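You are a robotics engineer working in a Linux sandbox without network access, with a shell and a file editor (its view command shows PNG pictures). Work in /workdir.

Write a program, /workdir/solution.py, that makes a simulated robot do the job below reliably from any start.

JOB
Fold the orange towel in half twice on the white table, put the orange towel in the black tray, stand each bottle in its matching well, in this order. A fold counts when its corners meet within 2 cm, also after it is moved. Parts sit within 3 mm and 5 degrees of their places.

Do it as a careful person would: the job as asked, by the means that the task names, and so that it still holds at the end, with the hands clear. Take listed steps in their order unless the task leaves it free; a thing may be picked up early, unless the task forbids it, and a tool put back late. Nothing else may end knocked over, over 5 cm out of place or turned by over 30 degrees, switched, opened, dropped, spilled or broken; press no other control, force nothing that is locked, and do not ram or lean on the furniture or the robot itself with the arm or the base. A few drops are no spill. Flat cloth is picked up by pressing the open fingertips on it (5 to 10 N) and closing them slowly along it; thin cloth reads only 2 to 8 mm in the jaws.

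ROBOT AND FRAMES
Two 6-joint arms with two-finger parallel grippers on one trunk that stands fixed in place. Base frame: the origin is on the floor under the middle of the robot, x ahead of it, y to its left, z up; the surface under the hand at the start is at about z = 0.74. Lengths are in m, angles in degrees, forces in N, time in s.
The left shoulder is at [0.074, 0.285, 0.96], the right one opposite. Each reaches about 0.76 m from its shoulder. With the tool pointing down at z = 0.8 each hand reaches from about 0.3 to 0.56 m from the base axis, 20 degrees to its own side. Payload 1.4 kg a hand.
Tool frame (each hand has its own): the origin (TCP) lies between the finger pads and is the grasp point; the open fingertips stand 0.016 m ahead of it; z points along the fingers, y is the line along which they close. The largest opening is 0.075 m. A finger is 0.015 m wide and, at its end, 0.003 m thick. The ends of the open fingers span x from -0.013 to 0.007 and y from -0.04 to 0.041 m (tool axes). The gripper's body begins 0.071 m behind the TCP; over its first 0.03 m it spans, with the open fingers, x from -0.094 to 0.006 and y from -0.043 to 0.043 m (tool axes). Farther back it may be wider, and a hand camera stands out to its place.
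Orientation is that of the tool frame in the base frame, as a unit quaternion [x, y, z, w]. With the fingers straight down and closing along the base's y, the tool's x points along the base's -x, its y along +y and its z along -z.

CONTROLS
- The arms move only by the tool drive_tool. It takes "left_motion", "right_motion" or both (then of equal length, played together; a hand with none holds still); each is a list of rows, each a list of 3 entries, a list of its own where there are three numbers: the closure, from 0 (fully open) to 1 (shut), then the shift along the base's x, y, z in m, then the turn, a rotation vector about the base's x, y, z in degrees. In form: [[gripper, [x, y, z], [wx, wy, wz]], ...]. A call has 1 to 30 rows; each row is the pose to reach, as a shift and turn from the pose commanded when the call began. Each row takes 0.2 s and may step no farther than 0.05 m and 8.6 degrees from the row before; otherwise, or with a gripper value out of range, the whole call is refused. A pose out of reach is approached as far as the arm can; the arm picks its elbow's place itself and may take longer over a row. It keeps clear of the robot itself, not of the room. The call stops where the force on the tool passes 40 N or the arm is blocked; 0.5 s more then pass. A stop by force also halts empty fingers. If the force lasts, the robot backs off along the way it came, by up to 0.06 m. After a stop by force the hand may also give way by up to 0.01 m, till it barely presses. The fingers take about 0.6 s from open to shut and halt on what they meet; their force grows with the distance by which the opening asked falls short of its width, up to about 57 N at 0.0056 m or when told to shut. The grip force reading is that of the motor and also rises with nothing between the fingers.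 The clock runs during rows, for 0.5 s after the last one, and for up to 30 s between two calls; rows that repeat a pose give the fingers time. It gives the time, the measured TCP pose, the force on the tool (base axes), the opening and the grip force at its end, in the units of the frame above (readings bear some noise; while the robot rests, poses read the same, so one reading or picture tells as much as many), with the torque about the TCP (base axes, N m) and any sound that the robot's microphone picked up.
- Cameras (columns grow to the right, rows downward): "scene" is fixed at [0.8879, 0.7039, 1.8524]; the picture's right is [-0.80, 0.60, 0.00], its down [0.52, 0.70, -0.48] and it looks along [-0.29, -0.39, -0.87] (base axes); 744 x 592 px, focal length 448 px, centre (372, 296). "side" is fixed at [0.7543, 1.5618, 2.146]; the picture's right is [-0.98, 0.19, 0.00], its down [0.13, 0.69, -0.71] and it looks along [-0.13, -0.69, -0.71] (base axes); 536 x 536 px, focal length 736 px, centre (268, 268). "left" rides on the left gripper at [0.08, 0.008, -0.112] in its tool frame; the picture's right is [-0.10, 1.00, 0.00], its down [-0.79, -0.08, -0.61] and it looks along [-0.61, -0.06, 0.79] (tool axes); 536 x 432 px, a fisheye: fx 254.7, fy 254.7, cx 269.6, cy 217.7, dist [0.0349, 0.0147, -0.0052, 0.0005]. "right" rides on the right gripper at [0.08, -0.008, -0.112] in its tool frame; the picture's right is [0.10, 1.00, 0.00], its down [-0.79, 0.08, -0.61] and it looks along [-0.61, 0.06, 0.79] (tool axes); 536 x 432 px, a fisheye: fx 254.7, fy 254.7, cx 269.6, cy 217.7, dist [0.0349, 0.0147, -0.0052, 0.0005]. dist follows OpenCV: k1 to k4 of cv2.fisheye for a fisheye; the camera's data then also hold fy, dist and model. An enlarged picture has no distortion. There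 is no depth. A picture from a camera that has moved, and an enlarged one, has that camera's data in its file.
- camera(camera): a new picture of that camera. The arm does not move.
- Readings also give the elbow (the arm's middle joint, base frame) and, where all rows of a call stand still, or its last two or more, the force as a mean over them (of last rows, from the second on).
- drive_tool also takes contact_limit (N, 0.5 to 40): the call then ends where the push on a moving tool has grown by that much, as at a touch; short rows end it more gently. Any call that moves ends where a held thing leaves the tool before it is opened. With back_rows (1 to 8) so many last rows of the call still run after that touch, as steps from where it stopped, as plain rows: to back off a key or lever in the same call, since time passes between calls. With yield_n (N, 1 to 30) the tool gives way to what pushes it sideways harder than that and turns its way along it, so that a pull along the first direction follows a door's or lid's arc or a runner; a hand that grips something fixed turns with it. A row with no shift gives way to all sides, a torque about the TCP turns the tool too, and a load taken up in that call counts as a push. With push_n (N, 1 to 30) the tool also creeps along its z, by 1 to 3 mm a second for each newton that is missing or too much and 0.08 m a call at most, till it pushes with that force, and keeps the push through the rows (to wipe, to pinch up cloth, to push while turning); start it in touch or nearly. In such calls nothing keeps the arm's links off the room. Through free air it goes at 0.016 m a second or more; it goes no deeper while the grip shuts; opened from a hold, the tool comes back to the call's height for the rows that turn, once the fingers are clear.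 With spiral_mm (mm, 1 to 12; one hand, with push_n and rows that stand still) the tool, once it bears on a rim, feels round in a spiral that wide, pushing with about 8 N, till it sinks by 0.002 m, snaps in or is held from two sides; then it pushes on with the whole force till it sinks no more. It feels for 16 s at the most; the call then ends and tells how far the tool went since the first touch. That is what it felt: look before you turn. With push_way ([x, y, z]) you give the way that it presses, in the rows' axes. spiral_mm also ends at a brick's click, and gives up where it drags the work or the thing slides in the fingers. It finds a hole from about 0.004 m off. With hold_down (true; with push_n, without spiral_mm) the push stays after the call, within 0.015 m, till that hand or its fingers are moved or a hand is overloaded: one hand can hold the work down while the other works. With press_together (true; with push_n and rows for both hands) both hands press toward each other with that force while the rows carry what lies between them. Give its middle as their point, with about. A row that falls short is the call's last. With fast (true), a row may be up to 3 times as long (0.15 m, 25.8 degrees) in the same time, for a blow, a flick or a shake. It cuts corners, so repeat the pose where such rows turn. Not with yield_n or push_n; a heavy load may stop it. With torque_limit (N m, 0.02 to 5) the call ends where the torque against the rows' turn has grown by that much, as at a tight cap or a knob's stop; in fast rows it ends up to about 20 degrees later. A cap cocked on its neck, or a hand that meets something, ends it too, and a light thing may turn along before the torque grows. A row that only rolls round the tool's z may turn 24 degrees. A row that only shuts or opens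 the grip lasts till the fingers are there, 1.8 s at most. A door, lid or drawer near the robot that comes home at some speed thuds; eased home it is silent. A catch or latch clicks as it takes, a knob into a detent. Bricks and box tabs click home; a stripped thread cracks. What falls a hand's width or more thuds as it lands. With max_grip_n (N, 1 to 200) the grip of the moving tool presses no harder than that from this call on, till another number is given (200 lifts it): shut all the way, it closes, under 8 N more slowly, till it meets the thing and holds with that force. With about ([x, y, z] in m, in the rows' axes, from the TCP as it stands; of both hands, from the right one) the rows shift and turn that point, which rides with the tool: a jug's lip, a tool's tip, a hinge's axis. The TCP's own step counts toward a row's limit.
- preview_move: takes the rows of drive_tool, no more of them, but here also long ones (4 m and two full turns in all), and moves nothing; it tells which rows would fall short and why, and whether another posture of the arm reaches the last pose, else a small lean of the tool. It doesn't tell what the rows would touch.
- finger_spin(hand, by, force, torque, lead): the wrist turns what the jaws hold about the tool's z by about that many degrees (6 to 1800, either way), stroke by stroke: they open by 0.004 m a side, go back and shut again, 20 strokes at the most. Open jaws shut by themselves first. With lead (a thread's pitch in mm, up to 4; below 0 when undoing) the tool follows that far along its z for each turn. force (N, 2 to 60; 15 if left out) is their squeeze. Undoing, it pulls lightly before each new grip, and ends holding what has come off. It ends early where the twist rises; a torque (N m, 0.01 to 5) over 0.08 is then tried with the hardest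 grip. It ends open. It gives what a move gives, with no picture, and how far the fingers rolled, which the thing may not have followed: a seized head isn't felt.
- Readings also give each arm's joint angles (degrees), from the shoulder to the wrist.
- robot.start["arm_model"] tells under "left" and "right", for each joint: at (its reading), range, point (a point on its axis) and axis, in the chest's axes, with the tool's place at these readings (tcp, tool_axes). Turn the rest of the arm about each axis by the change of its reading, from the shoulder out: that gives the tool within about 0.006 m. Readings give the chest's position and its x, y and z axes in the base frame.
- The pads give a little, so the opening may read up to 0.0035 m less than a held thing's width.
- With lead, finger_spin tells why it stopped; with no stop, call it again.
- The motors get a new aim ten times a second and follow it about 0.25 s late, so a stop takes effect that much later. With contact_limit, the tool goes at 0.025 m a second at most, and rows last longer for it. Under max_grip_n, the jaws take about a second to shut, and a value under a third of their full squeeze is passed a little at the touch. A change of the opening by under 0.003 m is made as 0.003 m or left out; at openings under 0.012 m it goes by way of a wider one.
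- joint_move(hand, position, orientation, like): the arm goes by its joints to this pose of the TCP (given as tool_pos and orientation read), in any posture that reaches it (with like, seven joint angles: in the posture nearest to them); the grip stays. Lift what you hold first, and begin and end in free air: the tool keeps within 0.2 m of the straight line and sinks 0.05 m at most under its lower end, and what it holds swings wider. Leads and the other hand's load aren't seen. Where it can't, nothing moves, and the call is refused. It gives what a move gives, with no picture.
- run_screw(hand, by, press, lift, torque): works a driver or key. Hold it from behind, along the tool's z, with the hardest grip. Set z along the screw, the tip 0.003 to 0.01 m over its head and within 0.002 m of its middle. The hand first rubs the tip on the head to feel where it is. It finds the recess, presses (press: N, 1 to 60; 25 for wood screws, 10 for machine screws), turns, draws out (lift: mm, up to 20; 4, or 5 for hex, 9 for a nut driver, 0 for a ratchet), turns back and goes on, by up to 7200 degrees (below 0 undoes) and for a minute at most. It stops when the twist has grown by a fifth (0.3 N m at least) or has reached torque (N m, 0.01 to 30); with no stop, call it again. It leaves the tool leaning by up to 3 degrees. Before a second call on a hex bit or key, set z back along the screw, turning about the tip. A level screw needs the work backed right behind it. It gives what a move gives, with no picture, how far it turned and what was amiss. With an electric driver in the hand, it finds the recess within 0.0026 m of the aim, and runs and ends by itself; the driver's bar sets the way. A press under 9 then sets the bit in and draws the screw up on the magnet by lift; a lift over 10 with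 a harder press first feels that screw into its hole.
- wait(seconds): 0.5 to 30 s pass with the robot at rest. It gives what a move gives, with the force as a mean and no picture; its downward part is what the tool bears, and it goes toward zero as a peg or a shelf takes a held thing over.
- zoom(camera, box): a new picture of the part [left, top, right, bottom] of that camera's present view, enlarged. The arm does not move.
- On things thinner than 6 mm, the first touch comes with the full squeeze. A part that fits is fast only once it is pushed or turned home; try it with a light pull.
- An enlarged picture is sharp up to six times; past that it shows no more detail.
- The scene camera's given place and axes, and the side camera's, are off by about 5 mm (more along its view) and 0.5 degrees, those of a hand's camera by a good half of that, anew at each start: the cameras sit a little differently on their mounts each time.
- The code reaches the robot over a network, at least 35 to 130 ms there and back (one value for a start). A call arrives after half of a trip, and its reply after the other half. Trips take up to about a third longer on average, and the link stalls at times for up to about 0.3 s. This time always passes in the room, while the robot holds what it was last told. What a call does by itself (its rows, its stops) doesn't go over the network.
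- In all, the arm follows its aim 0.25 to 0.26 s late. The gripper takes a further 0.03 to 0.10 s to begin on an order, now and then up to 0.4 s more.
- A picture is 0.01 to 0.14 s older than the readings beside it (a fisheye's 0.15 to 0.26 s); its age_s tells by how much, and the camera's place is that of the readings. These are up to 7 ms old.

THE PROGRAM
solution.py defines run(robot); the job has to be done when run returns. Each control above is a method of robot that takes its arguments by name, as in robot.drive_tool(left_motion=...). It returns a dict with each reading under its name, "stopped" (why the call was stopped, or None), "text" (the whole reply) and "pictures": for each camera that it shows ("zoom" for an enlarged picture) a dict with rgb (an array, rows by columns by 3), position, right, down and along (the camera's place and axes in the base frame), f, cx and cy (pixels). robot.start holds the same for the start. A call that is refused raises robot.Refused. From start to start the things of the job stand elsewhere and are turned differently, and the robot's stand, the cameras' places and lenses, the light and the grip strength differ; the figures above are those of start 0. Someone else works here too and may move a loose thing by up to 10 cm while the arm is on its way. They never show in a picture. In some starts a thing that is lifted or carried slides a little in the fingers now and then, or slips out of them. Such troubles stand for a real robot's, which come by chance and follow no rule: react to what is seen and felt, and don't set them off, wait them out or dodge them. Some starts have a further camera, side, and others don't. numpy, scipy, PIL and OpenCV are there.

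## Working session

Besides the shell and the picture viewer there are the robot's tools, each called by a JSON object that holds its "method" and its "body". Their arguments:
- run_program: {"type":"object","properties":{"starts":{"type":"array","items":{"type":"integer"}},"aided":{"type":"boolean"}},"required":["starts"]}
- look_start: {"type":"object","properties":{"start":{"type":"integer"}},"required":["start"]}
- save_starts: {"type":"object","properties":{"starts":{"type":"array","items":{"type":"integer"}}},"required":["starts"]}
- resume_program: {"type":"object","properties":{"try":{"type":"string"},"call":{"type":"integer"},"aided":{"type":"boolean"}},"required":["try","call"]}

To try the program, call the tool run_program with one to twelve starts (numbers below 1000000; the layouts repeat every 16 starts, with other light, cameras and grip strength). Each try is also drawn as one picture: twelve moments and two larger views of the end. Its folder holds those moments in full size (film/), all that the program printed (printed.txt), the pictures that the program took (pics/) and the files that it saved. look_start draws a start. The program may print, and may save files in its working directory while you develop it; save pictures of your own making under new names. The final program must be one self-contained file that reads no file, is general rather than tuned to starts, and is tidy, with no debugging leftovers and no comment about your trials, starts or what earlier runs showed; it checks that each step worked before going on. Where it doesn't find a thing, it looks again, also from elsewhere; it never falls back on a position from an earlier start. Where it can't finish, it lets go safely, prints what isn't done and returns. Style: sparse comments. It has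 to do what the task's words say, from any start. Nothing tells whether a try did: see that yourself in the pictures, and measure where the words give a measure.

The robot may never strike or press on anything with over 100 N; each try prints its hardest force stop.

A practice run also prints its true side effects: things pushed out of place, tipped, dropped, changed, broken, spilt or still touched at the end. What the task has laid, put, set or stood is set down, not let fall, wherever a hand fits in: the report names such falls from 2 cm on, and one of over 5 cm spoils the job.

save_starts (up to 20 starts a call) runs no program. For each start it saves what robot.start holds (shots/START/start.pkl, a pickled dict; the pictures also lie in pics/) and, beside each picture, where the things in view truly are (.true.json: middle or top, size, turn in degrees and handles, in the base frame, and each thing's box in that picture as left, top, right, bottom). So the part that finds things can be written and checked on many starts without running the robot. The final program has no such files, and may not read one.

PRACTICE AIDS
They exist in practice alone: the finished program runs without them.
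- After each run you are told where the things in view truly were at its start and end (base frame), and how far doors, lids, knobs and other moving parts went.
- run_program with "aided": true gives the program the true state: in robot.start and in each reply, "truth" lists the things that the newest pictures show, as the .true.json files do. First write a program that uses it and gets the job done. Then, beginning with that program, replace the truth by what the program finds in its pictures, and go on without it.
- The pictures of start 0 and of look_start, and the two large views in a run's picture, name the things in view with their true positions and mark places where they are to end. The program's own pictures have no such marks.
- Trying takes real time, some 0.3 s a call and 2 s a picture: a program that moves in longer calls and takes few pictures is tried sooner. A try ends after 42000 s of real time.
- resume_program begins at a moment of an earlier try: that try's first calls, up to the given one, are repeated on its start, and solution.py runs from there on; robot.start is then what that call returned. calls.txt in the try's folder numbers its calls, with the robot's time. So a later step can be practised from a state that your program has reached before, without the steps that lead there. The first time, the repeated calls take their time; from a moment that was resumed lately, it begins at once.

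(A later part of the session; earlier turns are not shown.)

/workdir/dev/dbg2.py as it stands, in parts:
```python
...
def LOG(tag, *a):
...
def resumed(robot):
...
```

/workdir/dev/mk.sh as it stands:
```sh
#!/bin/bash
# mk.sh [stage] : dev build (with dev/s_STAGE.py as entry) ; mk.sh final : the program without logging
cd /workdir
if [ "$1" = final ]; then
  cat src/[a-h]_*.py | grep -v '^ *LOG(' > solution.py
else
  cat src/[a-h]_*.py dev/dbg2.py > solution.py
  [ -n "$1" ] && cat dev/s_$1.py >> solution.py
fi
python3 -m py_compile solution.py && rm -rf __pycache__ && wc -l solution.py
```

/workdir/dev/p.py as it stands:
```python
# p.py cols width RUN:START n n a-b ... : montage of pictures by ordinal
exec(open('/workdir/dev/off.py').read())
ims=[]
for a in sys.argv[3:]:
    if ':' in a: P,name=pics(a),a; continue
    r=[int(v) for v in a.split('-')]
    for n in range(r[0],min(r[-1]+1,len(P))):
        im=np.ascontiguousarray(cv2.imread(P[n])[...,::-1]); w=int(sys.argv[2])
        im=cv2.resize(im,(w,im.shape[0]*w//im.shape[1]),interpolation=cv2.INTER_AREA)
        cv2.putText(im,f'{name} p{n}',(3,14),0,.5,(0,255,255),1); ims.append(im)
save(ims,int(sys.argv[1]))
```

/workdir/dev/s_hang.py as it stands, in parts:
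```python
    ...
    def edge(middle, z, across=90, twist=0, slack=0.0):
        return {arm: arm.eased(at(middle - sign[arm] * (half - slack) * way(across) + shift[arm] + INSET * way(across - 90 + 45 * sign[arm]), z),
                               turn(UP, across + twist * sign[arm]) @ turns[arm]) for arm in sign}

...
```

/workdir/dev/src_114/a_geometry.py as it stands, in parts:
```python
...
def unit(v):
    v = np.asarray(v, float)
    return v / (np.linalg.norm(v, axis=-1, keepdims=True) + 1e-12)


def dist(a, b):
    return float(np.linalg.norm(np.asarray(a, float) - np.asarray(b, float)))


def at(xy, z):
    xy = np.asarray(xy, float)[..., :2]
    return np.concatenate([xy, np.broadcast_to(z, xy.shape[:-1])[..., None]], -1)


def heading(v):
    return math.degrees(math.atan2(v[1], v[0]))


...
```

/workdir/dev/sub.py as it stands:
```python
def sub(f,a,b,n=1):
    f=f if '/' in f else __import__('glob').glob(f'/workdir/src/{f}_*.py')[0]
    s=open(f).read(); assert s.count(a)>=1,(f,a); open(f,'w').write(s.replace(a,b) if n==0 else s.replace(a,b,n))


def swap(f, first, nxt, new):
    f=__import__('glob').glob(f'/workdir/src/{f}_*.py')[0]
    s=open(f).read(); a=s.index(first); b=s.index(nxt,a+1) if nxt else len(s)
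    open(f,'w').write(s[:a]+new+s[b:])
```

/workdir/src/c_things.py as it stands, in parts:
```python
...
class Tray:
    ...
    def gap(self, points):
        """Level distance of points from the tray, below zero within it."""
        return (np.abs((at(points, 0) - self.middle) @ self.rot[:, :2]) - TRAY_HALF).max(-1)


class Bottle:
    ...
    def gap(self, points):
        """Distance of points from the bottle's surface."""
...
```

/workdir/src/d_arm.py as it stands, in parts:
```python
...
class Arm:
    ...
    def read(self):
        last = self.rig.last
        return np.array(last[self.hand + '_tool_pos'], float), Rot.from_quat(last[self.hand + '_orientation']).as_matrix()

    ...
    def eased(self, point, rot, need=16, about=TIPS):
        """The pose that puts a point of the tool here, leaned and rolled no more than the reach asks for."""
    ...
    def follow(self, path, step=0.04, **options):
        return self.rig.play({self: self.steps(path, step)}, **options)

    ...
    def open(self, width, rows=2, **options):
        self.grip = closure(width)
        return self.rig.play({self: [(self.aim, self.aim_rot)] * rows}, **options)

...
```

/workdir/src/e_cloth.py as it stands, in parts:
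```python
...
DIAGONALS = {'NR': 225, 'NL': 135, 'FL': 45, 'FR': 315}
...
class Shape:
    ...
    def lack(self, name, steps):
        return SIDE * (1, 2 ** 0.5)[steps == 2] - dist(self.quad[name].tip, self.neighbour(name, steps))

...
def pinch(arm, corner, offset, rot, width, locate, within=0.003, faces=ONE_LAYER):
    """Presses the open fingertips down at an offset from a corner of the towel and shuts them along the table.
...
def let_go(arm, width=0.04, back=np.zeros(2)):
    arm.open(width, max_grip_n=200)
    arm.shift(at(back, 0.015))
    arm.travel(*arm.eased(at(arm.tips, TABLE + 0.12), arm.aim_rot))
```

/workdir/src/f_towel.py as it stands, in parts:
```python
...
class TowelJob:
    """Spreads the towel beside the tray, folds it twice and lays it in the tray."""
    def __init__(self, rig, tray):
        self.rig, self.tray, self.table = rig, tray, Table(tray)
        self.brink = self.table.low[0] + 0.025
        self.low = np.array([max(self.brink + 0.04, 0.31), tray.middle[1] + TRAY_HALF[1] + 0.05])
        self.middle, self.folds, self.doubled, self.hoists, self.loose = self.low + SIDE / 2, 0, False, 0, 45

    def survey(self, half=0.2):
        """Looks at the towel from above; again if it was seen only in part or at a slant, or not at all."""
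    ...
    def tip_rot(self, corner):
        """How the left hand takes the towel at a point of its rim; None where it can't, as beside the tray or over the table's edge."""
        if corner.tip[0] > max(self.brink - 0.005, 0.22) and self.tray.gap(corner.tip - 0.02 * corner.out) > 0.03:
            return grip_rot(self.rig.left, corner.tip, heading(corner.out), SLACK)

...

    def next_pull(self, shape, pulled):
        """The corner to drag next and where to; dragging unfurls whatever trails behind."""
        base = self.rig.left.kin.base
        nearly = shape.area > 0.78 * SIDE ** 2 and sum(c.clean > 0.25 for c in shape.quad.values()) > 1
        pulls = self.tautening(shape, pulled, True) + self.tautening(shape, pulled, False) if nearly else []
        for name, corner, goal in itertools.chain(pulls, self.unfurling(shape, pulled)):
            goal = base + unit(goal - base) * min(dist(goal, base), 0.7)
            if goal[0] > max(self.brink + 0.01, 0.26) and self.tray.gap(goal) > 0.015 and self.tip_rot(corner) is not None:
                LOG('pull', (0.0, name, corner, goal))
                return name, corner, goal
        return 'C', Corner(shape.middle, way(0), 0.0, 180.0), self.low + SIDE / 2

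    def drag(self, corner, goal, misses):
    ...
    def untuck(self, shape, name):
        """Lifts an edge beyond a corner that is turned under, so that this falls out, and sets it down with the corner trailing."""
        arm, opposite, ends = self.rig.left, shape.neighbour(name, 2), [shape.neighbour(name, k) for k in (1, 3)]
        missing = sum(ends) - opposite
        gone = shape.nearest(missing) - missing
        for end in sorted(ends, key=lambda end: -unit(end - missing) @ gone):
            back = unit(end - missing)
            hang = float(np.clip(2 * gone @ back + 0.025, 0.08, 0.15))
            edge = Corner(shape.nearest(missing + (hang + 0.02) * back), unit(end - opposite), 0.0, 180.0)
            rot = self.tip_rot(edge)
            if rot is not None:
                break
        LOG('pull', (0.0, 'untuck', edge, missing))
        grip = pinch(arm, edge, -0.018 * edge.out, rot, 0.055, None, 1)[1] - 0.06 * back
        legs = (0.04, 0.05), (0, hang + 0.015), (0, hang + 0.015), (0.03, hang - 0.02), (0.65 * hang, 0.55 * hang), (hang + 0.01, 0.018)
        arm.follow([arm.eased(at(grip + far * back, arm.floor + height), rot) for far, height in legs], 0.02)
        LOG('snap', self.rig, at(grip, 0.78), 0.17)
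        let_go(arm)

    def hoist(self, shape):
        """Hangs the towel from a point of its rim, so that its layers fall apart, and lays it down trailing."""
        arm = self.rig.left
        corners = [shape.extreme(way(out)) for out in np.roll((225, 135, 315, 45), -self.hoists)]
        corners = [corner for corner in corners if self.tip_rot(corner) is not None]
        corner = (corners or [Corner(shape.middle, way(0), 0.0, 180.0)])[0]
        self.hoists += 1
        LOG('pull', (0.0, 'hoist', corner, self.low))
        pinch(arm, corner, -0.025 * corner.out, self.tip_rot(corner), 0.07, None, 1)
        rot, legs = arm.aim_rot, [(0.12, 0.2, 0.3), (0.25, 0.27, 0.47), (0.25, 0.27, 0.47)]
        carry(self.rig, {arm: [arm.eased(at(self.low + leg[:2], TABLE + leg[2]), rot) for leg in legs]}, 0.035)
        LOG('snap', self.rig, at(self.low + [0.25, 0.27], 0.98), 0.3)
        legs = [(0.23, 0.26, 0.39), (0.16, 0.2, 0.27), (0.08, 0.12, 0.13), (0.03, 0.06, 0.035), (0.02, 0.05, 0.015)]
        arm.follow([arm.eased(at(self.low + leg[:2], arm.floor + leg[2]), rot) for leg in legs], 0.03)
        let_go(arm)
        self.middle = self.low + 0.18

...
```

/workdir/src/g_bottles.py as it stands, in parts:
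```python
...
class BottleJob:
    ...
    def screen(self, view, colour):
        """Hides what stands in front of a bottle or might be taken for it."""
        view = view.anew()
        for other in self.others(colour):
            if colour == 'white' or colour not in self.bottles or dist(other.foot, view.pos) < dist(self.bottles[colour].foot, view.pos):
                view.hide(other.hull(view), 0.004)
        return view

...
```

```bash
cd /workdir; N=150 COLS=9 python3 dev/pulls.py 119; cp /tmp/m.png /tmp/a.png; N=150 COLS=9 python3 dev/pulls.py 120; cp /tmp/m.png /tmp/b.png; python3 dev/p.py 5 270 119:1 3 21 120:13 3 121:14 7 8; python3 -c "
import cv2,numpy as np
ims=[cv2.imread(f'/tmp/{n}.png') for n in 'abm']; w=max(i.shape[1] for i in ims)
cv2.imwrite('/tmp/m.png',np.vstack([np.pad(i,((0,0),(0,w-i.shape[1]),(0,0))) for i in ims]))"; head -32 runs/121_start14/log.txt | grep -v inspect | cut -c1-170
```

```text
[3 p1] mount right [-1.1452 -0.4733  0.    ] 1.0000
   raw [[402, -207, 756], [409, -209, 750], [408, -198, 747], [418, -211, 762]]
[6 p3] snap ALL 16 (408 -198 747) ((1 -11 3) (-6 -9 9) (10 -13 15))
[6 p3] stowed [ -92.3 -109.7] [120.6  97.5] 0.2514 0.8148
[12 p5] spot green True 1.8865 0.9787 0.9903 foot [ 813.2 -209.5  736.6] err [25.1 -2.3 -3.4]
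[12 p5] spot yellow True 1.8832 1.0000 0.9154 foot [ 359.5 -341.9  737.2] err [20.2 -7.8 -2.8]
[12 p5] spot blue True 1.9936 1.0000 1.0000 foot [ 561.1 -312.3  735. ] err [27.1 -6.3 -5. ]
[12 p5] spot red True 1.4632 0.8387 0.5833 foot [ 537.1 -395.5  737.2] err [23.2 -8.3 -2.9]
[12 p5] spot red False 1.5888 0.7742 0.6667 foot [ 522.8 -391.3  751.2] err [ 62.3 -15.5 -37.2]
[12 p5] spot red False 1.4271 0.7581 0.7757 foot [534.1  34.4 778.5] err [-21.1 385.  -14.3]
[12 p5] spot red False 1.3133 0.6935 0.4167 foot [509.9  82.9 776. ] err [  1.6 415.2 -16.8]
[12 p5] spot red False 1.1385 0.8125 0.4232 foot [ 546.9 -318.5  763. ] err [ 28.4  13.7 -30.2]
[12 p5] spot red False 1.1176 0.9194 0.5000 foot [ 558.1 -399.3  764.9] err [ 97.9 -23.7 -32.1]
[12 p5] spot white True 1.8714 1.0000 0.9411 foot [ 458.7 -397.2  738.7] err [21.3 -8.9 -1.3]
[15 p6] spot red True 1.0966 1.0000 0.2381 foot [ 537.8 -398.5  734.9] err [ 24.  -11.1  -5.1]
[15 p6] spot red True 0.9503 0.2917 0.0000 foot [484.9 -95.2 762. ] err [-29.1 291.8  22. ]
[15 p6] spot red False 1.2762 0.7838 0.8816 foot [505.1  74.9 785.3] err [ 16.7 413.3 -12.7]
[15 p6] spot red False 1.0365 0.7059 0.1667 foot [522.8  11.4 782. ] err [ 52.2 364.6 -11.5]
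[15 p6] spot red False 1.0000 0.6290 0.0000 foot [ 645.3 -466.5  767.3] err [ 85.7 -51.7 -14.5]
[15 p6] spot red False 0.9406 0.4355 0.0000 foot [ 580.9 -534.2  760. ] err [ 66.9 -92.2 -35. ]
[15 p6] spot red False 0.9237 0.4355 0.0000 foot [ 925.2 -459.7  760. ] err [ 458.9 -100.2  -35. ]
[18 p7] spot red True 1.9102 1.0000 0.8971 foot [ 544.3 -394.9  741.8] err [30.3 -7.7  1.8]
[18 p7] plan white True 0.0155 0.0155 ((-0.0000 45.0000) (30.0000 45.0000)) [0.5964 0.0436 0.744 ] [0. 0. 1.]
[21 p8] spot white True 1.0840 0.1053 0.1667 foot [ 483.7 -432.2  740. ] err [ 46.7 -44.2   0. ]
[21 p8] spot white True 1.0739 0.1346 0.1667 foot [ 423.7 -432.2  740. ] err [-13.3 -44.2   0. ]
[21 p8] spot white True 0.9464 1.0000 0.0000 foot [ 459.2 -399.3  741.4] err [ 20.7 -10.7   1.3]
[21 p8] spot white True 0.9323 0.2051 0.0323 foot [ 428.7 -377.2  740. ] err [-8.3 10.8  0. ]
```

View /tmp/m.png

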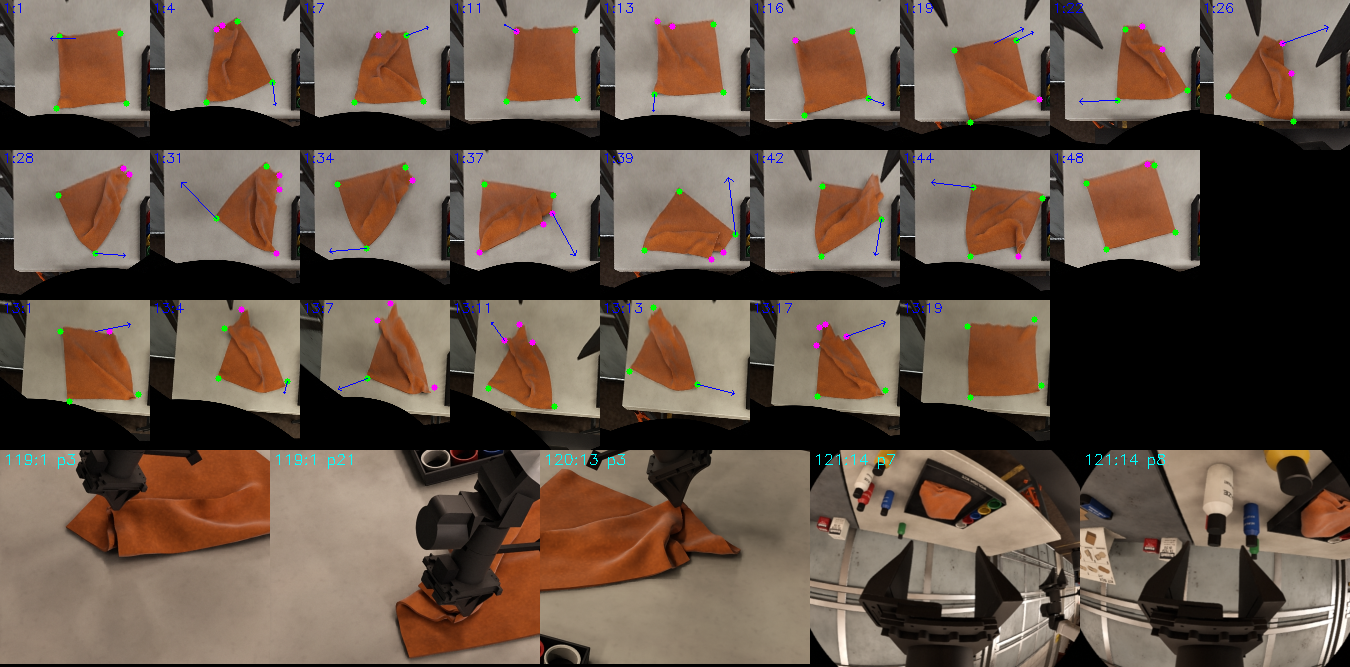

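```bash
cd /workdir; cat > /tmp/e.py <<'EOF'
exec(open('dev/sub.py').read())
sub('g',"if colour == 'white' or colour not in self.bottles or dist(","if colour not in self.bottles or dist(")
sub('g','"""Hides what stands in front of a bottle or might be taken for it."""','"""Hides what stands in front of a bottle or, while it is not yet found, might be taken for it."""')
swap('f',"        grip = pinch(arm, edge, -0.018 * edge.out","    def hoist(self",'''        grip = pinch(arm, edge, -0.018 * edge.out, rot, 0.055, None, 1)[1]
        legs = (-0.2, 0.2, 0.5), (-0.5, 0.5, 1.1), (-0.5, 0.5, 1.1), (-0.3, 0.65, 0.8), (0, 0.85, 0.5), (0.15, 1, 0.17)
        arm.follow([arm.eased(at(grip + hang * (far * back - inward * edge.out), arm.floor + hang * height), rot) for far, inward, height in legs], 0.02)
        LOG('snap', self.rig, at(grip, 0.78), 0.17)
        let_go(arm)
        corner = self.survey().corner(heading(0.6 * edge.out - back))
        LOG('pull', (0.0, 'freed', corner, missing))
        self.drag(corner._replace(clean=1.0), self.within_reach(missing + 0.03 * unit(missing - opposite)), 0)

''')
sub('f','''    def next_pull(self, shape, pulled):
        """The corner to drag next and where to; dragging unfurls whatever trails behind."""
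        base = self.rig.left.kin.base
''','''    def within_reach(self, goal):
        base, goal = self.rig.left.kin.base, np.clip(goal, [max(self.brink + 0.012, 0.262), self.low[1] - 0.033], self.table.high - 0.04)
        return base + unit(goal - base) * min(dist(goal, base), 0.7)

    def next_pull(self, shape, pulled):
        """The corner to drag next and where to; dragging unfurls whatever trails behind."""
''')
sub('f','''            goal = base + unit(goal - base) * min(dist(goal, base), 0.7)
            if goal[0] > max(self.brink + 0.01, 0.26) and self.tray.gap(goal) > 0.015 and self.tip_rot(corner) is not None:
''','''            if dist(goal, self.within_reach(goal)) < 0.001 + 0.2 * (goal[0] > 0.5 and self.tray.gap(goal) > 0.015) and self.tip_rot(corner) is not None:
                goal = self.within_reach(goal)
''')
EOF
python3 /tmp/e.py; cat > dev/s_ut.py <<'EOF'


def stage(robot):
    rig, tray = resumed(robot)
    job = TowelJob(rig, tray)
    shape = job.survey()
    job.untuck(shape, max(DIAGONALS, key=lambda end: sum(shape.lack(end, k) for k in (1, 2, 3))))
    job.survey()
EOF
bash dev/mk.sh ut
```

```text
2116 solution.py
```

{"method": "resume_program", "body": {"try": "110_start1", "call": 115, "aided": true}}

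```text
start 1: the program ran to its end; ended at 240 s after 40 calls; force stops 0; side effects: none; picture: runs/122_start1/film.png
truly, at the start (base frame, m): orange towel middle [0.506, 0.284, 0.761], its own corners [[0.497, 0.341, 0.743], [0.38, 0.297, 0.743], [0.609, 0.182, 0.745], [0.541, 0.387, 0.744]], 31% lying open; white table top [0.6, 0.065, 0.74], turned -90.0 degrees; black tray top [0.42, -0.158, 0.744], turned -90.0 degrees; glaze bottle middle [0.331, -0.355, 0.795], turned 174.0 degrees; polish bottle middle [0.449, -0.423, 0.795], turned 26.0 degrees; sealant bottle middle [0.375, -0.418, 0.79], turned -113.0 degrees; compound bottle middle [0.449, -0.331, 0.79], turned 153.0 degrees; wax bottle middle [0.698, -0.322, 0.785], turned 121.0 degrees; black tray middle [0.42, -0.125, 0.755], turned -90.0 degrees
truly, at the end (base frame, m): orange towel middle [0.502, 0.332, 0.747], its own corners [[0.673, 0.456, 0.743], [0.329, 0.46, 0.743], [0.363, 0.121, 0.749], [0.677, 0.284, 0.743]], 73% lying open; white table top [0.6, 0.065, 0.74], turned -90.0 degrees; black tray top [0.42, -0.158, 0.744], turned -90.0 degrees; glaze bottle middle [0.331, -0.355, 0.795], turned 174.0 degrees; polish bottle middle [0.449, -0.423, 0.795], turned 26.0 degrees; sealant bottle middle [0.375, -0.418, 0.79], turned -113.0 degrees; compound bottle middle [0.449, -0.331, 0.79], turned 153.0 degrees; wax bottle middle [0.698, -0.322, 0.785], turned 121.0 degrees; black tray middle [0.42, -0.125, 0.755], turned -90.0 degrees
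```

{"method": "resume_program", "body": {"try": "110_start13", "call": 162, "aided": true}}

```text
start 13: the program ran to its end; ended at 300 s after 37 calls; force stops 0; side effects: none; picture: runs/123_start13/film.png
truly, at the start (base frame, m): orange towel middle [0.463, 0.168, 0.761], its own corners [[0.446, 0.237, 0.743], [0.363, 0.152, 0.743], [0.596, 0.103, 0.743], [0.467, 0.261, 0.757]], 29% lying open; white table top [0.65, 0.015, 0.74], turned -90.0 degrees; black tray top [0.47, -0.208, 0.744], turned -90.0 degrees; glaze bottle middle [0.339, -0.383, 0.795], turned 102.0 degrees; polish bottle middle [0.507, -0.378, 0.795], turned -86.0 degrees; sealant bottle middle [0.317, -0.462, 0.79], turned 25.0 degrees; compound bottle middle [0.4, -0.479, 0.79], turned -57.0 degrees; wax bottle middle [0.639, -0.391, 0.785], turned -43.0 degrees; black tray middle [0.47, -0.175, 0.755], turned -90.0 degrees
truly, at the end (base frame, m): orange towel middle [0.485, 0.21, 0.751], its own corners [[0.663, 0.194, 0.756], [0.379, 0.392, 0.743], [0.356, 0.043, 0.753], [0.614, 0.18, 0.749]], 56% lying open; white table top [0.65, 0.015, 0.74], turned -90.0 degrees; black tray top [0.47, -0.208, 0.744], turned -90.0 degrees; glaze bottle middle [0.339, -0.383, 0.795], turned 102.0 degrees; polish bottle middle [0.507, -0.378, 0.795], turned -86.0 degrees; sealant bottle middle [0.317, -0.462, 0.79], turned 25.0 degrees; compound bottle middle [0.4, -0.479, 0.79], turned -57.0 degrees; wax bottle middle [0.639, -0.391, 0.785], turned -43.0 degrees; black tray middle [0.47, -0.175, 0.755], turned -90.0 degrees
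```

```bash
cd /workdir; python3 dev/pl.py 122 123 | cut -c1-110; grep -h "raw\|crash\|Setback" runs/12[23]_*/log.txt | cut -c1-120; cat > dev/two.sh <<'EOF'
# two.sh RUNGLOB : top-down tiles above, snaps below
cd /workdir; N=200 COLS=6 python3 dev/pulls.py "$1"; cp /tmp/m.png /tmp/a.png
a=""; for d in runs/$1_*; do a="$a $(basename $d | sed 's/_start/:/') $(grep '\] snap' $d/log.txt | sed 's/.* p\([0-9]*\)\].*/\1/' | head -3)"; done; python3 dev/p.py 4 300 $a
python3 -c "
import cv2,numpy as np
ims=[cv2.imread(f'/tmp/{n}.png') for n in 'am']; w=max(i.shape[1] for i in ims)
cv2.imwrite('/tmp/m.png',np.vstack([np.pad(i,((0,0),(0,w-i.shape[1]),(0,0))) for i in ims]))"
EOF
bash dev/two.sh '12[23]'
```

```text
== 122_start1
 p1   88  13  20  82   0 | 76   9 NR[322 111] h94  -> untuck c0.0 off51 len125 ang46
 p4   68   7  11 266   2 |125 100 NR[363 109] h100  -> freed c0.0 off28 len86 ang45
 p7   73  16  13 185   3 | 49 115 NR[363 121] h96
== 123_start13
 p1   83  27   6 109  35 |  5 133 NR[345  60] h93  -> untuck c0.0 off77 len174 ang-45
 p4   56   7  11 306  65 |163 189 NR[356  43] h86  -> freed c0.0 off100 len125 ang44
   raw [[619, 363, 755], [302, 454, 743], [368, 110, 749], [672, 297, 743]]
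   raw [[662, 195, 756], [379, 392, 743], [356, 43, 753], [611, 179, 748]]
[36 p7] crash Traceback (most recent call last):
    raise Setback('the fingers did not catch the towel')
<run_path>.Setback: the fingers did not catch the towel
```

View /tmp/m.png

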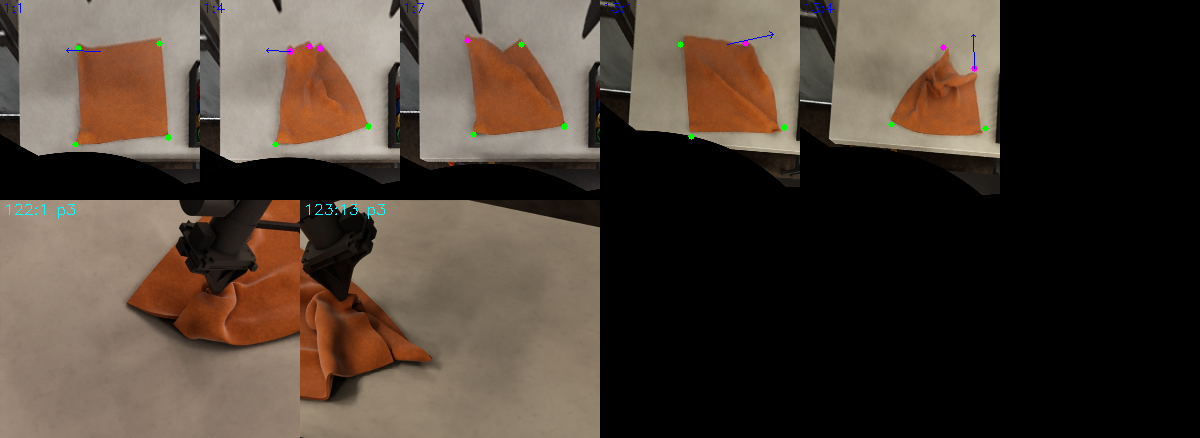

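```bash
cd /workdir; cat > /tmp/e.py <<'EOF'
exec(open('dev/sub.py').read())
sub('f',"legs = (-0.2, 0.2, 0.5), (-0.5, 0.5, 1.1), (-0.5, 0.5, 1.1), (-0.3, 0.65, 0.8), (0, 0.85, 0.5), (0.15, 1, 0.17)","legs = (-0.2, 0.1, 0.5), (-0.5, 0.3, 1.1), (-0.5, 0.3, 1.1), (-0.3, 0.42, 0.8), (0, 0.53, 0.5), (0.22, 0.6, 0.17)")
swap('f',"    def within_reach(self","    def next_pull(self",'''    def within_reach(self, goal):
        base, goal = self.rig.left.kin.base, np.clip(goal, self.least, self.table.high - 0.03)
        return base + unit(goal - base) * min(dist(goal, base), 0.7)

''')
sub('f','''            if dist(goal, self.within_reach(goal)) < 0.001 + 0.2 * (goal[0] > 0.5 and self.tray.gap(goal) > 0.015) and self.tip_rot(corner) is not None:
                goal = self.within_reach(goal)
                LOG('pull', (0.0, name, corner, goal))
                return name, corner, goal
''','''            if (goal > self.least).all() and self.tip_rot(corner) is not None:
                LOG('pull', (0.0, name, corner, self.within_reach(goal)))
                return name, corner, self.within_reach(goal)
''')
sub('f','''        self.middle, self.folds, self.doubled''','''        self.least = np.array([max(self.brink + 0.01, 0.26), self.low[1] - 0.035])
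        self.middle, self.folds, self.doubled''')
EOF
python3 /tmp/e.py; bash dev/mk.sh; cat dev/sum.py
```

```text
2108 solution.py
# sum.py RUN [maxlines] [starts]: one line per stage
import sys,glob,re
run=sys.argv[1]; mx=int(sys.argv[2]) if len(sys.argv)>2 else 12
for d in sorted(glob.glob(f'/workdir/runs/{run}_start*'),key=lambda d:int(d.split('start')[-1])):
    if len(sys.argv)>3 and d.split('start')[-1] not in sys.argv[3:]: continue
    print('==',d.split('/')[-1]); out=[]; cur=None
    for l in open(d+'/log.txt'):
        m=re.match(r'\[(\d+) p(\d+)\] (\w+) ?(.*)',l)
        if not m:
            if re.match(r'\w+(Error|Refused)',l): out.append([l.strip()[:150]])
            continue
        c,p,tag,rest=m.groups()
        if tag=='stage': cur=[f'{c}/p{p} {rest}:']; out.append(cur)
        elif cur is None: continue
        elif tag=='shape': cur.append(rest.split()[-1].strip(')')[2:4])
        elif tag=='pull': cur.append(rest.split()[1])
        elif tag=='setback': cur.append(f'!{c} '+rest.replace('the ','')[:26]+';')
        elif tag=='press': cur.append('slide')
        elif tag=='plan': cur.append(rest.split()[0][0]+('' if 'True' in rest else '*'))
        elif tag=='oblong': cur.append(re.sub(r'0\.(\d\d\d)\d',r'\1',rest.rsplit('.',1)[0]))
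        elif tag=='snap' and '[' not in rest and rest: last=rest
        if cur and tag=='oblong': cur.append('@')
        if cur and tag=='stowed': cur.append('@'); cur[-1]=last
        if cur and tag=='snap' and cur[-1]=='@': cur[-1]=rest
    for o in out[:mx]: print(' ',' '.join(o)[:int(__import__('os').environ.get('W',230))])
```

{"method": "run_program", "body": {"starts": [16,17,19,20,21,22,24,25,28,29,30,31], "aided": true}}

```text
start 16: the program ran to its end; ended at 638 s after 437 calls; force stops 0; side effects: none; picture: runs/124_start16/film.png
truly, at the start (base frame, m): orange towel middle [0.423, 0.229, 0.76], its own corners [[0.398, 0.278, 0.743], [0.293, 0.218, 0.743], [0.557, 0.095, 0.746], [0.434, 0.325, 0.747]], 35% lying open; white table top [0.55, 0.065, 0.74], turned -90.0 degrees; black tray top [0.37, -0.158, 0.744], turned -90.0 degrees; glaze bottle middle [0.266, -0.332, 0.795], turned 4.0 degrees; polish bottle middle [0.383, -0.345, 0.795], turned -53.0 degrees; sealant bottle middle [0.661, -0.224, 0.79], turned -32.0 degrees; compound bottle middle [0.274, -0.435, 0.79], turned 103.0 degrees; wax bottle middle [0.682, -0.352, 0.785], turned -171.0 degrees; black tray middle [0.37, -0.125, 0.755], turned -90.0 degrees
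truly, at the end (base frame, m): orange towel middle [0.386, -0.168, 0.756], its own corners [[0.318, -0.259, 0.77], [0.3, -0.254, 0.76], [0.301, -0.256, 0.751], [0.312, -0.259, 0.747]], 26% lying open; white table top [0.55, 0.065, 0.74], turned -90.0 degrees; black tray top [0.37, -0.158, 0.744], turned -90.0 degrees; glaze bottle middle [0.478, -0.006, 0.799], turned 104.0 degrees; polish bottle middle [0.423, -0.006, 0.799], turned -3.0 degrees; sealant bottle middle [0.371, -0.006, 0.794], turned -1.0 degrees; compound bottle middle [0.316, -0.006, 0.794], turned 153.0 degrees; wax bottle middle [0.263, -0.005, 0.789], turned -91.0 degrees; black tray middle [0.37, -0.125, 0.755], turned -90.0 degrees
Done.

start 17: the program ran to its end; ended at 674 s after 471 calls; force stops 0; side effects: none; picture: runs/124_start17/film.png
truly, at the start (base frame, m): orange towel middle [0.506, 0.284, 0.761], its own corners [[0.497, 0.341, 0.743], [0.38, 0.297, 0.743], [0.609, 0.182, 0.745], [0.541, 0.387, 0.744]], 31% lying open; white table top [0.6, 0.065, 0.74], turned -90.0 degrees; black tray top [0.42, -0.158, 0.744], turned -90.0 degrees; glaze bottle middle [0.331, -0.355, 0.795], turned 174.0 degrees; polish bottle middle [0.449, -0.423, 0.795], turned 26.0 degrees; sealant bottle middle [0.375, -0.418, 0.79], turned -113.0 degrees; compound bottle middle [0.449, -0.331, 0.79], turned 153.0 degrees; wax bottle middle [0.698, -0.322, 0.785], turned 121.0 degrees; black tray middle [0.42, -0.125, 0.755], turned -90.0 degrees
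truly, at the end (base frame, m): orange towel middle [0.426, -0.16, 0.76], its own corners [[0.509, -0.228, 0.747], [0.46, -0.161, 0.746], [0.436, -0.143, 0.746], [0.431, -0.114, 0.747]], 24% lying open; white table top [0.6, 0.065, 0.74], turned -90.0 degrees; black tray top [0.42, -0.158, 0.744], turned -90.0 degrees; glaze bottle middle [0.529, -0.006, 0.799], turned -116.0 degrees; polish bottle middle [0.474, -0.007, 0.799], turned 46.0 degrees; sealant bottle middle [0.42, -0.006, 0.794], turned -103.0 degrees; compound bottle middle [0.366, -0.006, 0.794], turned 174.0 degrees; wax bottle middle [0.313, -0.006, 0.789], turned 122.0 degrees; black tray middle [0.42, -0.125, 0.755], turned -90.0 degrees
Done.

start 19: the program ran to its end; ended at 863 s after 610 calls; force stops 0; side effects: none; picture: runs/124_start19/film.png
truly, at the start (base frame, m): orange towel middle [0.486, 0.254, 0.76], its own corners [[0.396, 0.308, 0.743], [0.38, 0.19, 0.743], [0.67, 0.215, 0.745], [0.472, 0.356, 0.745]], 33% lying open; white table top [0.6, 0.065, 0.74], turned -90.0 degrees; black tray top [0.42, -0.158, 0.744], turned -90.0 degrees; glaze bottle middle [0.506, -0.456, 0.795], turned -60.0 degrees; polish bottle middle [0.4, -0.483, 0.795], turned 138.0 degrees; sealant bottle middle [0.682, -0.286, 0.79], turned 160.0 degrees; compound bottle middle [0.368, -0.352, 0.79], turned 158.0 degrees; wax bottle middle [0.59, -0.333, 0.785], turned 37.0 degrees; black tray middle [0.42, -0.125, 0.755], turned -90.0 degrees; timing belt middle [0.48, -0.785, 0.751], turned 0.0 degrees; brown kit box lid flap middle [0.435, -0.891, 0.741], turned to 0.0 degrees (shut 90.0, open 0.0)
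truly, at the end (base frame, m): orange towel middle [0.426, -0.171, 0.757], its own corners [[0.347, -0.268, 0.758], [0.343, -0.258, 0.753], [0.352, -0.259, 0.748], [0.354, -0.265, 0.766]], 25% lying open; white table top [0.6, 0.065, 0.74], turned -90.0 degrees; black tray top [0.42, -0.158, 0.744], turned -90.0 degrees; glaze bottle middle [0.529, -0.006, 0.799], turned -10.0 degrees; polish bottle middle [0.474, -0.007, 0.799], turned 178.0 degrees; sealant bottle middle [0.421, -0.006, 0.794], turned 169.0 degrees; compound bottle middle [0.365, -0.005, 0.794], turned 168.0 degrees; wax bottle middle [0.312, -0.006, 0.789], turned 87.0 degrees; black tray middle [0.42, -0.125, 0.755], turned -90.0 degrees
truly, parts that move: brown kit box lid flap turns from 90 (shut) to 0 (open) degrees: 0 at the start, 0 to 0 on the way, 0 at the end
Done.

start 20: the program ran to its end; ended at 1010 s after 706 calls; force stops 0; side effects: none; picture: runs/124_start20/film.png
truly, at the start (base frame, m): orange towel middle [0.543, 0.241, 0.76], its own corners [[0.516, 0.29, 0.743], [0.416, 0.228, 0.743], [0.679, 0.142, 0.745], [0.58, 0.362, 0.744]], 34% lying open; white table top [0.65, 0.015, 0.74], turned -90.0 degrees; black tray top [0.47, -0.208, 0.744], turned -90.0 degrees; glaze bottle middle [0.37, -0.38, 0.795], turned -150.0 degrees; polish bottle middle [0.534, -0.501, 0.795], turned -34.0 degrees; sealant bottle middle [0.709, -0.353, 0.79], turned -66.0 degrees; compound bottle middle [0.383, -0.514, 0.79], turned -171.0 degrees; wax bottle middle [0.491, -0.424, 0.785], turned 53.0 degrees; black tray middle [0.47, -0.175, 0.755], turned -90.0 degrees
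truly, at the end (base frame, m): orange towel middle [0.483, -0.219, 0.757], its own corners [[0.564, -0.303, 0.75], [0.545, -0.301, 0.75], [0.568, -0.283, 0.75], [0.569, -0.301, 0.767]], 25% lying open; white table top [0.65, 0.015, 0.74], turned -90.0 degrees; black tray top [0.47, -0.208, 0.744], turned -90.0 degrees; glaze bottle middle [0.579, -0.056, 0.799], turned -100.0 degrees; polish bottle middle [0.524, -0.056, 0.799], turned -14.0 degrees; sealant bottle middle [0.47, -0.054, 0.794], turned -65.0 degrees; compound bottle middle [0.415, -0.056, 0.794], turned -131.0 degrees; wax bottle middle [0.363, -0.056, 0.789], turned 84.0 degrees; black tray middle [0.47, -0.175, 0.755], turned -90.0 degrees
truly, parts that move: brown kit box lid flap turns from 90 (shut) to 0 (open) degrees: 0 at the start, 0 to 0 on the way, 0 at the end
Done.

start 21: the program ran to its end; ended at 2473 s after 1631 calls; force stops 0; side effects: none; picture: runs/124_start21/film.png
truly, at the start (base frame, m): orange towel middle [0.368, 0.237, 0.761], its own corners [[0.336, 0.307, 0.743], [0.25, 0.215, 0.743], [0.524, 0.147, 0.746], [0.393, 0.35, 0.746]], 30% lying open; white table top [0.5, 0.015, 0.74], turned -90.0 degrees; black tray top [0.32, -0.208, 0.744], turned -90.0 degrees; glaze bottle middle [0.297, -0.411, 0.795], turned -22.0 degrees; polish bottle middle [0.202, -0.494, 0.795], turned -43.0 degrees; sealant bottle middle [0.614, -0.326, 0.79], turned 104.0 degrees; compound bottle middle [0.535, -0.355, 0.79], turned 24.0 degrees; wax bottle middle [0.464, -0.414, 0.785], turned -92.0 degrees; black tray middle [0.32, -0.175, 0.755], turned -90.0 degrees
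truly, at the end (base frame, m): orange towel middle [0.334, -0.199, 0.761], its own corners [[0.278, -0.314, 0.755], [0.325, -0.187, 0.747], [0.273, -0.302, 0.747], [0.274, -0.322, 0.747]], 24% lying open; white table top [0.5, 0.015, 0.74], turned -90.0 degrees; black tray top [0.32, -0.208, 0.744], turned -90.0 degrees; glaze bottle middle [0.427, -0.055, 0.799], turned -21.0 degrees; polish bottle middle [0.374, -0.056, 0.799], turned 7.0 degrees; sealant bottle middle [0.321, -0.056, 0.794], turned 154.0 degrees; compound bottle middle [0.265, -0.054, 0.794], turned -75.0 degrees; wax bottle middle [0.212, -0.056, 0.789], turned 68.0 degrees; black tray middle [0.32, -0.175, 0.755], turned -90.0 degrees
Done.

start 22: the program ran to its end; ended at 809 s after 588 calls; force stops 0; side effects: none; picture: runs/124_start22/film.png
truly, at the start (base frame, m): orange towel middle [0.469, 0.289, 0.76], its own corners [[0.447, 0.352, 0.743], [0.341, 0.279, 0.743], [0.599, 0.153, 0.746], [0.488, 0.399, 0.746]], 35% lying open; white table top [0.6, 0.065, 0.74], turned -90.0 degrees; black tray top [0.42, -0.158, 0.744], turned -90.0 degrees; glaze bottle middle [0.252, -0.382, 0.795], turned -143.0 degrees; polish bottle middle [0.349, -0.343, 0.795], turned -166.0 degrees; sealant bottle middle [0.665, -0.273, 0.79], turned 138.0 degrees; compound bottle middle [0.419, -0.407, 0.79], turned -111.0 degrees; wax bottle middle [0.562, -0.37, 0.785], turned 127.0 degrees; black tray middle [0.42, -0.125, 0.755], turned -90.0 degrees
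truly, at the end (base frame, m): orange towel middle [0.439, -0.161, 0.756], its own corners [[0.519, -0.244, 0.757], [0.526, -0.241, 0.752], [0.528, -0.229, 0.748], [0.525, -0.235, 0.769]], 26% lying open; white table top [0.6, 0.065, 0.74], turned -90.0 degrees; black tray top [0.42, -0.158, 0.744], turned -90.0 degrees; glaze bottle middle [0.529, -0.005, 0.799], turned -173.0 degrees; polish bottle middle [0.473, -0.005, 0.799], turned -152.0 degrees; sealant bottle middle [0.421, -0.005, 0.794], turned 149.0 degrees; compound bottle middle [0.366, -0.007, 0.794], turned -91.0 degrees; wax bottle middle [0.312, -0.006, 0.789], turned -123.0 degrees; black tray middle [0.42, -0.125, 0.755], turned -90.0 degrees
Done.

start 24: the program ran to its end; ended at 780 s after 573 calls; force stops 0; side effects: none; picture: runs/124_start24/film.png
truly, at the start (base frame, m): orange towel middle [0.514, 0.331, 0.757], its own corners [[0.42, 0.381, 0.743], [0.425, 0.267, 0.743], [0.696, 0.282, 0.746], [0.507, 0.446, 0.744]], 37% lying open; white table top [0.6, 0.165, 0.74], turned -90.0 degrees; black tray top [0.42, -0.058, 0.744], turned -90.0 degrees; glaze bottle middle [0.317, -0.303, 0.795], turned -42.0 degrees; polish bottle middle [0.559, -0.305, 0.795], turned 73.0 degrees; sealant bottle middle [0.497, -0.231, 0.79], turned 166.0 degrees; compound bottle middle [0.666, -0.306, 0.79], turned -68.0 degrees; wax bottle middle [0.35, -0.231, 0.785], turned 157.0 degrees; black tray middle [0.42, -0.025, 0.755], turned -90.0 degrees; timing belt middle [0.48, -0.685, 0.751], turned 0.0 degrees
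truly, at the end (base frame, m): orange towel middle [0.432, -0.049, 0.756], its own corners [[0.354, -0.141, 0.76], [0.36, -0.145, 0.758], [0.36, -0.146, 0.752], [0.369, -0.145, 0.767]], 26% lying open; white table top [0.6, 0.165, 0.74], turned -90.0 degrees; black tray top [0.418, -0.054, 0.744], turned -90.0 degrees; glaze bottle middle [0.527, 0.099, 0.799], turned -61.0 degrees; polish bottle middle [0.473, 0.099, 0.799], turned 87.0 degrees; sealant bottle middle [0.418, 0.098, 0.794], turned 156.0 degrees; compound bottle middle [0.364, 0.098, 0.794], turned -46.0 degrees; wax bottle middle [0.311, 0.098, 0.789], turned 148.0 degrees; timing belt middle [0.48, -0.685, 0.751], turned 0.0 degrees
Done.

start 25: the program ran to its end; ended at 758 s after 545 calls; force stops 0; side effects: none; picture: runs/124_start25/film.png
truly, at the start (base frame, m): orange towel middle [0.547, 0.208, 0.759], its own corners [[0.536, 0.275, 0.744], [0.444, 0.196, 0.743], [0.683, 0.078, 0.745], [0.569, 0.313, 0.745]], 33% lying open; white table top [0.65, 0.015, 0.74], turned -90.0 degrees; black tray top [0.47, -0.208, 0.744], turned -90.0 degrees; glaze bottle middle [0.366, -0.401, 0.795], turned -32.0 degrees; polish bottle middle [0.578, -0.475, 0.795], turned -21.0 degrees; sealant bottle middle [0.5, -0.46, 0.79], turned -180.0 degrees; compound bottle middle [0.461, -0.383, 0.79], turned -35.0 degrees; wax bottle middle [0.689, -0.463, 0.785], turned 178.0 degrees; black tray middle [0.47, -0.175, 0.755], turned -90.0 degrees; timing belt middle [0.53, -0.835, 0.751], turned 0.0 degrees
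truly, at the end (base frame, m): orange towel middle [0.485, -0.204, 0.756], its own corners [[0.577, -0.28, 0.758], [0.573, -0.281, 0.753], [0.571, -0.271, 0.747], [0.579, -0.269, 0.767]], 26% lying open; white table top [0.65, 0.015, 0.74], turned -90.0 degrees; black tray top [0.47, -0.208, 0.744], turned -90.0 degrees; glaze bottle middle [0.58, -0.056, 0.799], turned 18.0 degrees; polish bottle middle [0.526, -0.055, 0.799], turned 20.0 degrees; sealant bottle middle [0.47, -0.056, 0.794], turned -159.0 degrees; compound bottle middle [0.416, -0.056, 0.794], turned -28.0 degrees; wax bottle middle [0.364, -0.055, 0.789], turned -151.0 degrees; black tray middle [0.47, -0.175, 0.755], turned -90.0 degrees
Done.

start 28: the program ran to its end; ended at 1164 s after 754 calls; force stops 0; side effects: none; picture: runs/124_start28/film.png
truly, at the start (base frame, m): orange towel middle [0.568, 0.34, 0.758], its own corners [[0.517, 0.393, 0.743], [0.452, 0.284, 0.743], [0.734, 0.286, 0.746], [0.581, 0.444, 0.743]], 36% lying open; white table top [0.65, 0.115, 0.74], turned -90.0 degrees; black tray top [0.47, -0.108, 0.744], turned -90.0 degrees; glaze bottle middle [0.397, -0.325, 0.795], turned 175.0 degrees; polish bottle middle [0.549, -0.28, 0.795], turned -102.0 degrees; sealant bottle middle [0.729, -0.203, 0.79], turned 67.0 degrees; compound bottle middle [0.321, -0.295, 0.79], turned -160.0 degrees; wax bottle middle [0.527, -0.355, 0.785], turned 179.0 degrees; black tray middle [0.47, -0.075, 0.755], turned -90.0 degrees; timing belt middle [0.53, -0.735, 0.751], turned 0.0 degrees
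truly, at the end (base frame, m): orange towel middle [0.48, -0.019, 0.756], its own corners [[0.424, -0.124, 0.754], [0.401, -0.102, 0.747], [0.414, -0.124, 0.752], [0.43, -0.129, 0.755]], 27% lying open; white table top [0.65, 0.115, 0.74], turned -90.0 degrees; black tray top [0.465, -0.045, 0.744], turned -88.0 degrees; glaze bottle middle [0.569, 0.112, 0.799], turned 167.0 degrees; polish bottle middle [0.513, 0.108, 0.799], turned -99.0 degrees; sealant bottle middle [0.459, 0.106, 0.794], turned 80.0 degrees; compound bottle middle [0.406, 0.106, 0.794], turned -170.0 degrees; wax bottle middle [0.352, 0.102, 0.789], turned -119.0 degrees
Done.

start 29: the program ran to its end; ended at 760 s after 533 calls; force stops 0; side effects: none; picture: runs/124_start29/film.png
truly, at the start (base frame, m): orange towel middle [0.463, 0.168, 0.761], its own corners [[0.446, 0.237, 0.743], [0.363, 0.152, 0.743], [0.596, 0.103, 0.743], [0.467, 0.261, 0.757]], 29% lying open; white table top [0.65, 0.015, 0.74], turned -90.0 degrees; black tray top [0.47, -0.208, 0.744], turned -90.0 degrees; glaze bottle middle [0.339, -0.383, 0.795], turned 102.0 degrees; polish bottle middle [0.507, -0.378, 0.795], turned -86.0 degrees; sealant bottle middle [0.317, -0.462, 0.79], turned 25.0 degrees; compound bottle middle [0.4, -0.479, 0.79], turned -57.0 degrees; wax bottle middle [0.639, -0.391, 0.785], turned -43.0 degrees; black tray middle [0.47, -0.175, 0.755], turned -90.0 degrees; timing belt middle [0.53, -0.835, 0.751], turned 0.0 degrees
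truly, at the end (base frame, m): orange towel middle [0.482, -0.213, 0.76], its own corners [[0.574, -0.284, 0.747], [0.537, -0.221, 0.747], [0.536, -0.226, 0.752], [0.557, -0.234, 0.758]], 25% lying open; white table top [0.65, 0.015, 0.74], turned -90.0 degrees; black tray top [0.47, -0.208, 0.744], turned -90.0 degrees; glaze bottle middle [0.579, -0.056, 0.799], turned 152.0 degrees; polish bottle middle [0.524, -0.054, 0.799], turned -66.0 degrees; sealant bottle middle [0.47, -0.056, 0.794], turned 56.0 degrees; compound bottle middle [0.415, -0.055, 0.794], turned -27.0 degrees; wax bottle middle [0.363, -0.056, 0.789], turned -23.0 degrees; black tray middle [0.47, -0.175, 0.755], turned -90.0 degrees
Done.

start 30: the program ran to its end; ended at 672 s after 484 calls; force stops 0; side effects: none; picture: runs/124_start30/film.png
truly, at the start (base frame, m): orange towel middle [0.505, 0.301, 0.761], its own corners [[0.462, 0.36, 0.743], [0.394, 0.252, 0.743], [0.676, 0.253, 0.745], [0.519, 0.42, 0.744]], 30% lying open; white table top [0.65, 0.115, 0.74], turned -90.0 degrees; black tray top [0.47, -0.108, 0.744], turned -90.0 degrees; glaze bottle middle [0.437, -0.388, 0.795], turned -154.0 degrees; polish bottle middle [0.514, -0.387, 0.795], turned -126.0 degrees; sealant bottle middle [0.534, -0.306, 0.79], turned -42.0 degrees; compound bottle middle [0.339, -0.334, 0.79], turned 60.0 degrees; wax bottle middle [0.788, -0.207, 0.785], turned 98.0 degrees; black tray middle [0.47, -0.075, 0.755], turned -90.0 degrees; timing belt middle [0.53, -0.735, 0.751], turned 0.0 degrees
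truly, at the end (base frame, m): orange towel middle [0.472, -0.109, 0.761], its own corners [[0.403, -0.212, 0.751], [0.408, -0.204, 0.747], [0.401, -0.192, 0.749], [0.417, -0.22, 0.751]], 23% lying open; white table top [0.65, 0.115, 0.74], turned -90.0 degrees; black tray top [0.471, -0.108, 0.744], turned -90.0 degrees; glaze bottle middle [0.58, 0.045, 0.799], turned -124.0 degrees; polish bottle middle [0.527, 0.045, 0.799], turned -106.0 degrees; sealant bottle middle [0.473, 0.045, 0.794], turned -31.0 degrees; compound bottle middle [0.417, 0.044, 0.794], turned 80.0 degrees; wax bottle middle [0.364, 0.045, 0.789], turned 38.0 degrees
Done.

start 31: the program ran to its end; ended at 651 s after 456 calls; force stops 0; side effects: none; picture: runs/124_start31/film.png
truly, at the start (base frame, m): orange towel middle [0.442, 0.337, 0.759], its own corners [[0.431, 0.39, 0.743], [0.325, 0.319, 0.743], [0.594, 0.226, 0.747], [0.461, 0.445, 0.745]], 34% lying open; white table top [0.55, 0.115, 0.74], turned -90.0 degrees; black tray top [0.37, -0.108, 0.744], turned -90.0 degrees; glaze bottle middle [0.284, -0.402, 0.795], turned 40.0 degrees; polish bottle middle [0.578, -0.117, 0.795], turned 149.0 degrees; sealant bottle middle [0.736, -0.26, 0.79], turned 174.0 degrees; compound bottle middle [0.405, -0.394, 0.79], turned 57.0 degrees; wax bottle middle [0.394, -0.316, 0.785], turned 118.0 degrees; black tray middle [0.37, -0.075, 0.755], turned -90.0 degrees
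truly, at the end (base frame, m): orange towel middle [0.377, -0.116, 0.756], its own corners [[0.296, -0.207, 0.762], [0.295, -0.209, 0.756], [0.297, -0.209, 0.75], [0.305, -0.206, 0.767]], 26% lying open; white table top [0.55, 0.115, 0.74], turned -90.0 degrees; black tray top [0.37, -0.108, 0.744], turned -90.0 degrees; glaze bottle middle [0.479, 0.045, 0.799], turned 149.0 degrees; polish bottle middle [0.425, 0.045, 0.799], turned 139.0 degrees; sealant bottle middle [0.369, 0.045, 0.794], turned 174.0 degrees; compound bottle middle [0.315, 0.044, 0.794], turned 67.0 degrees; wax bottle middle [0.263, 0.045, 0.789], turned -172.0 degrees; timing belt middle [0.43, -0.735, 0.751], turned 0.0 degrees; black tray middle [0.37, -0.075, 0.755], turned -90.0 degrees
truly, parts that move: brown kit box lid flap turns from 90 (shut) to 0 (open) degrees: 0 at the start, 0 to 0 on the way, 0 at the end
Done.
```

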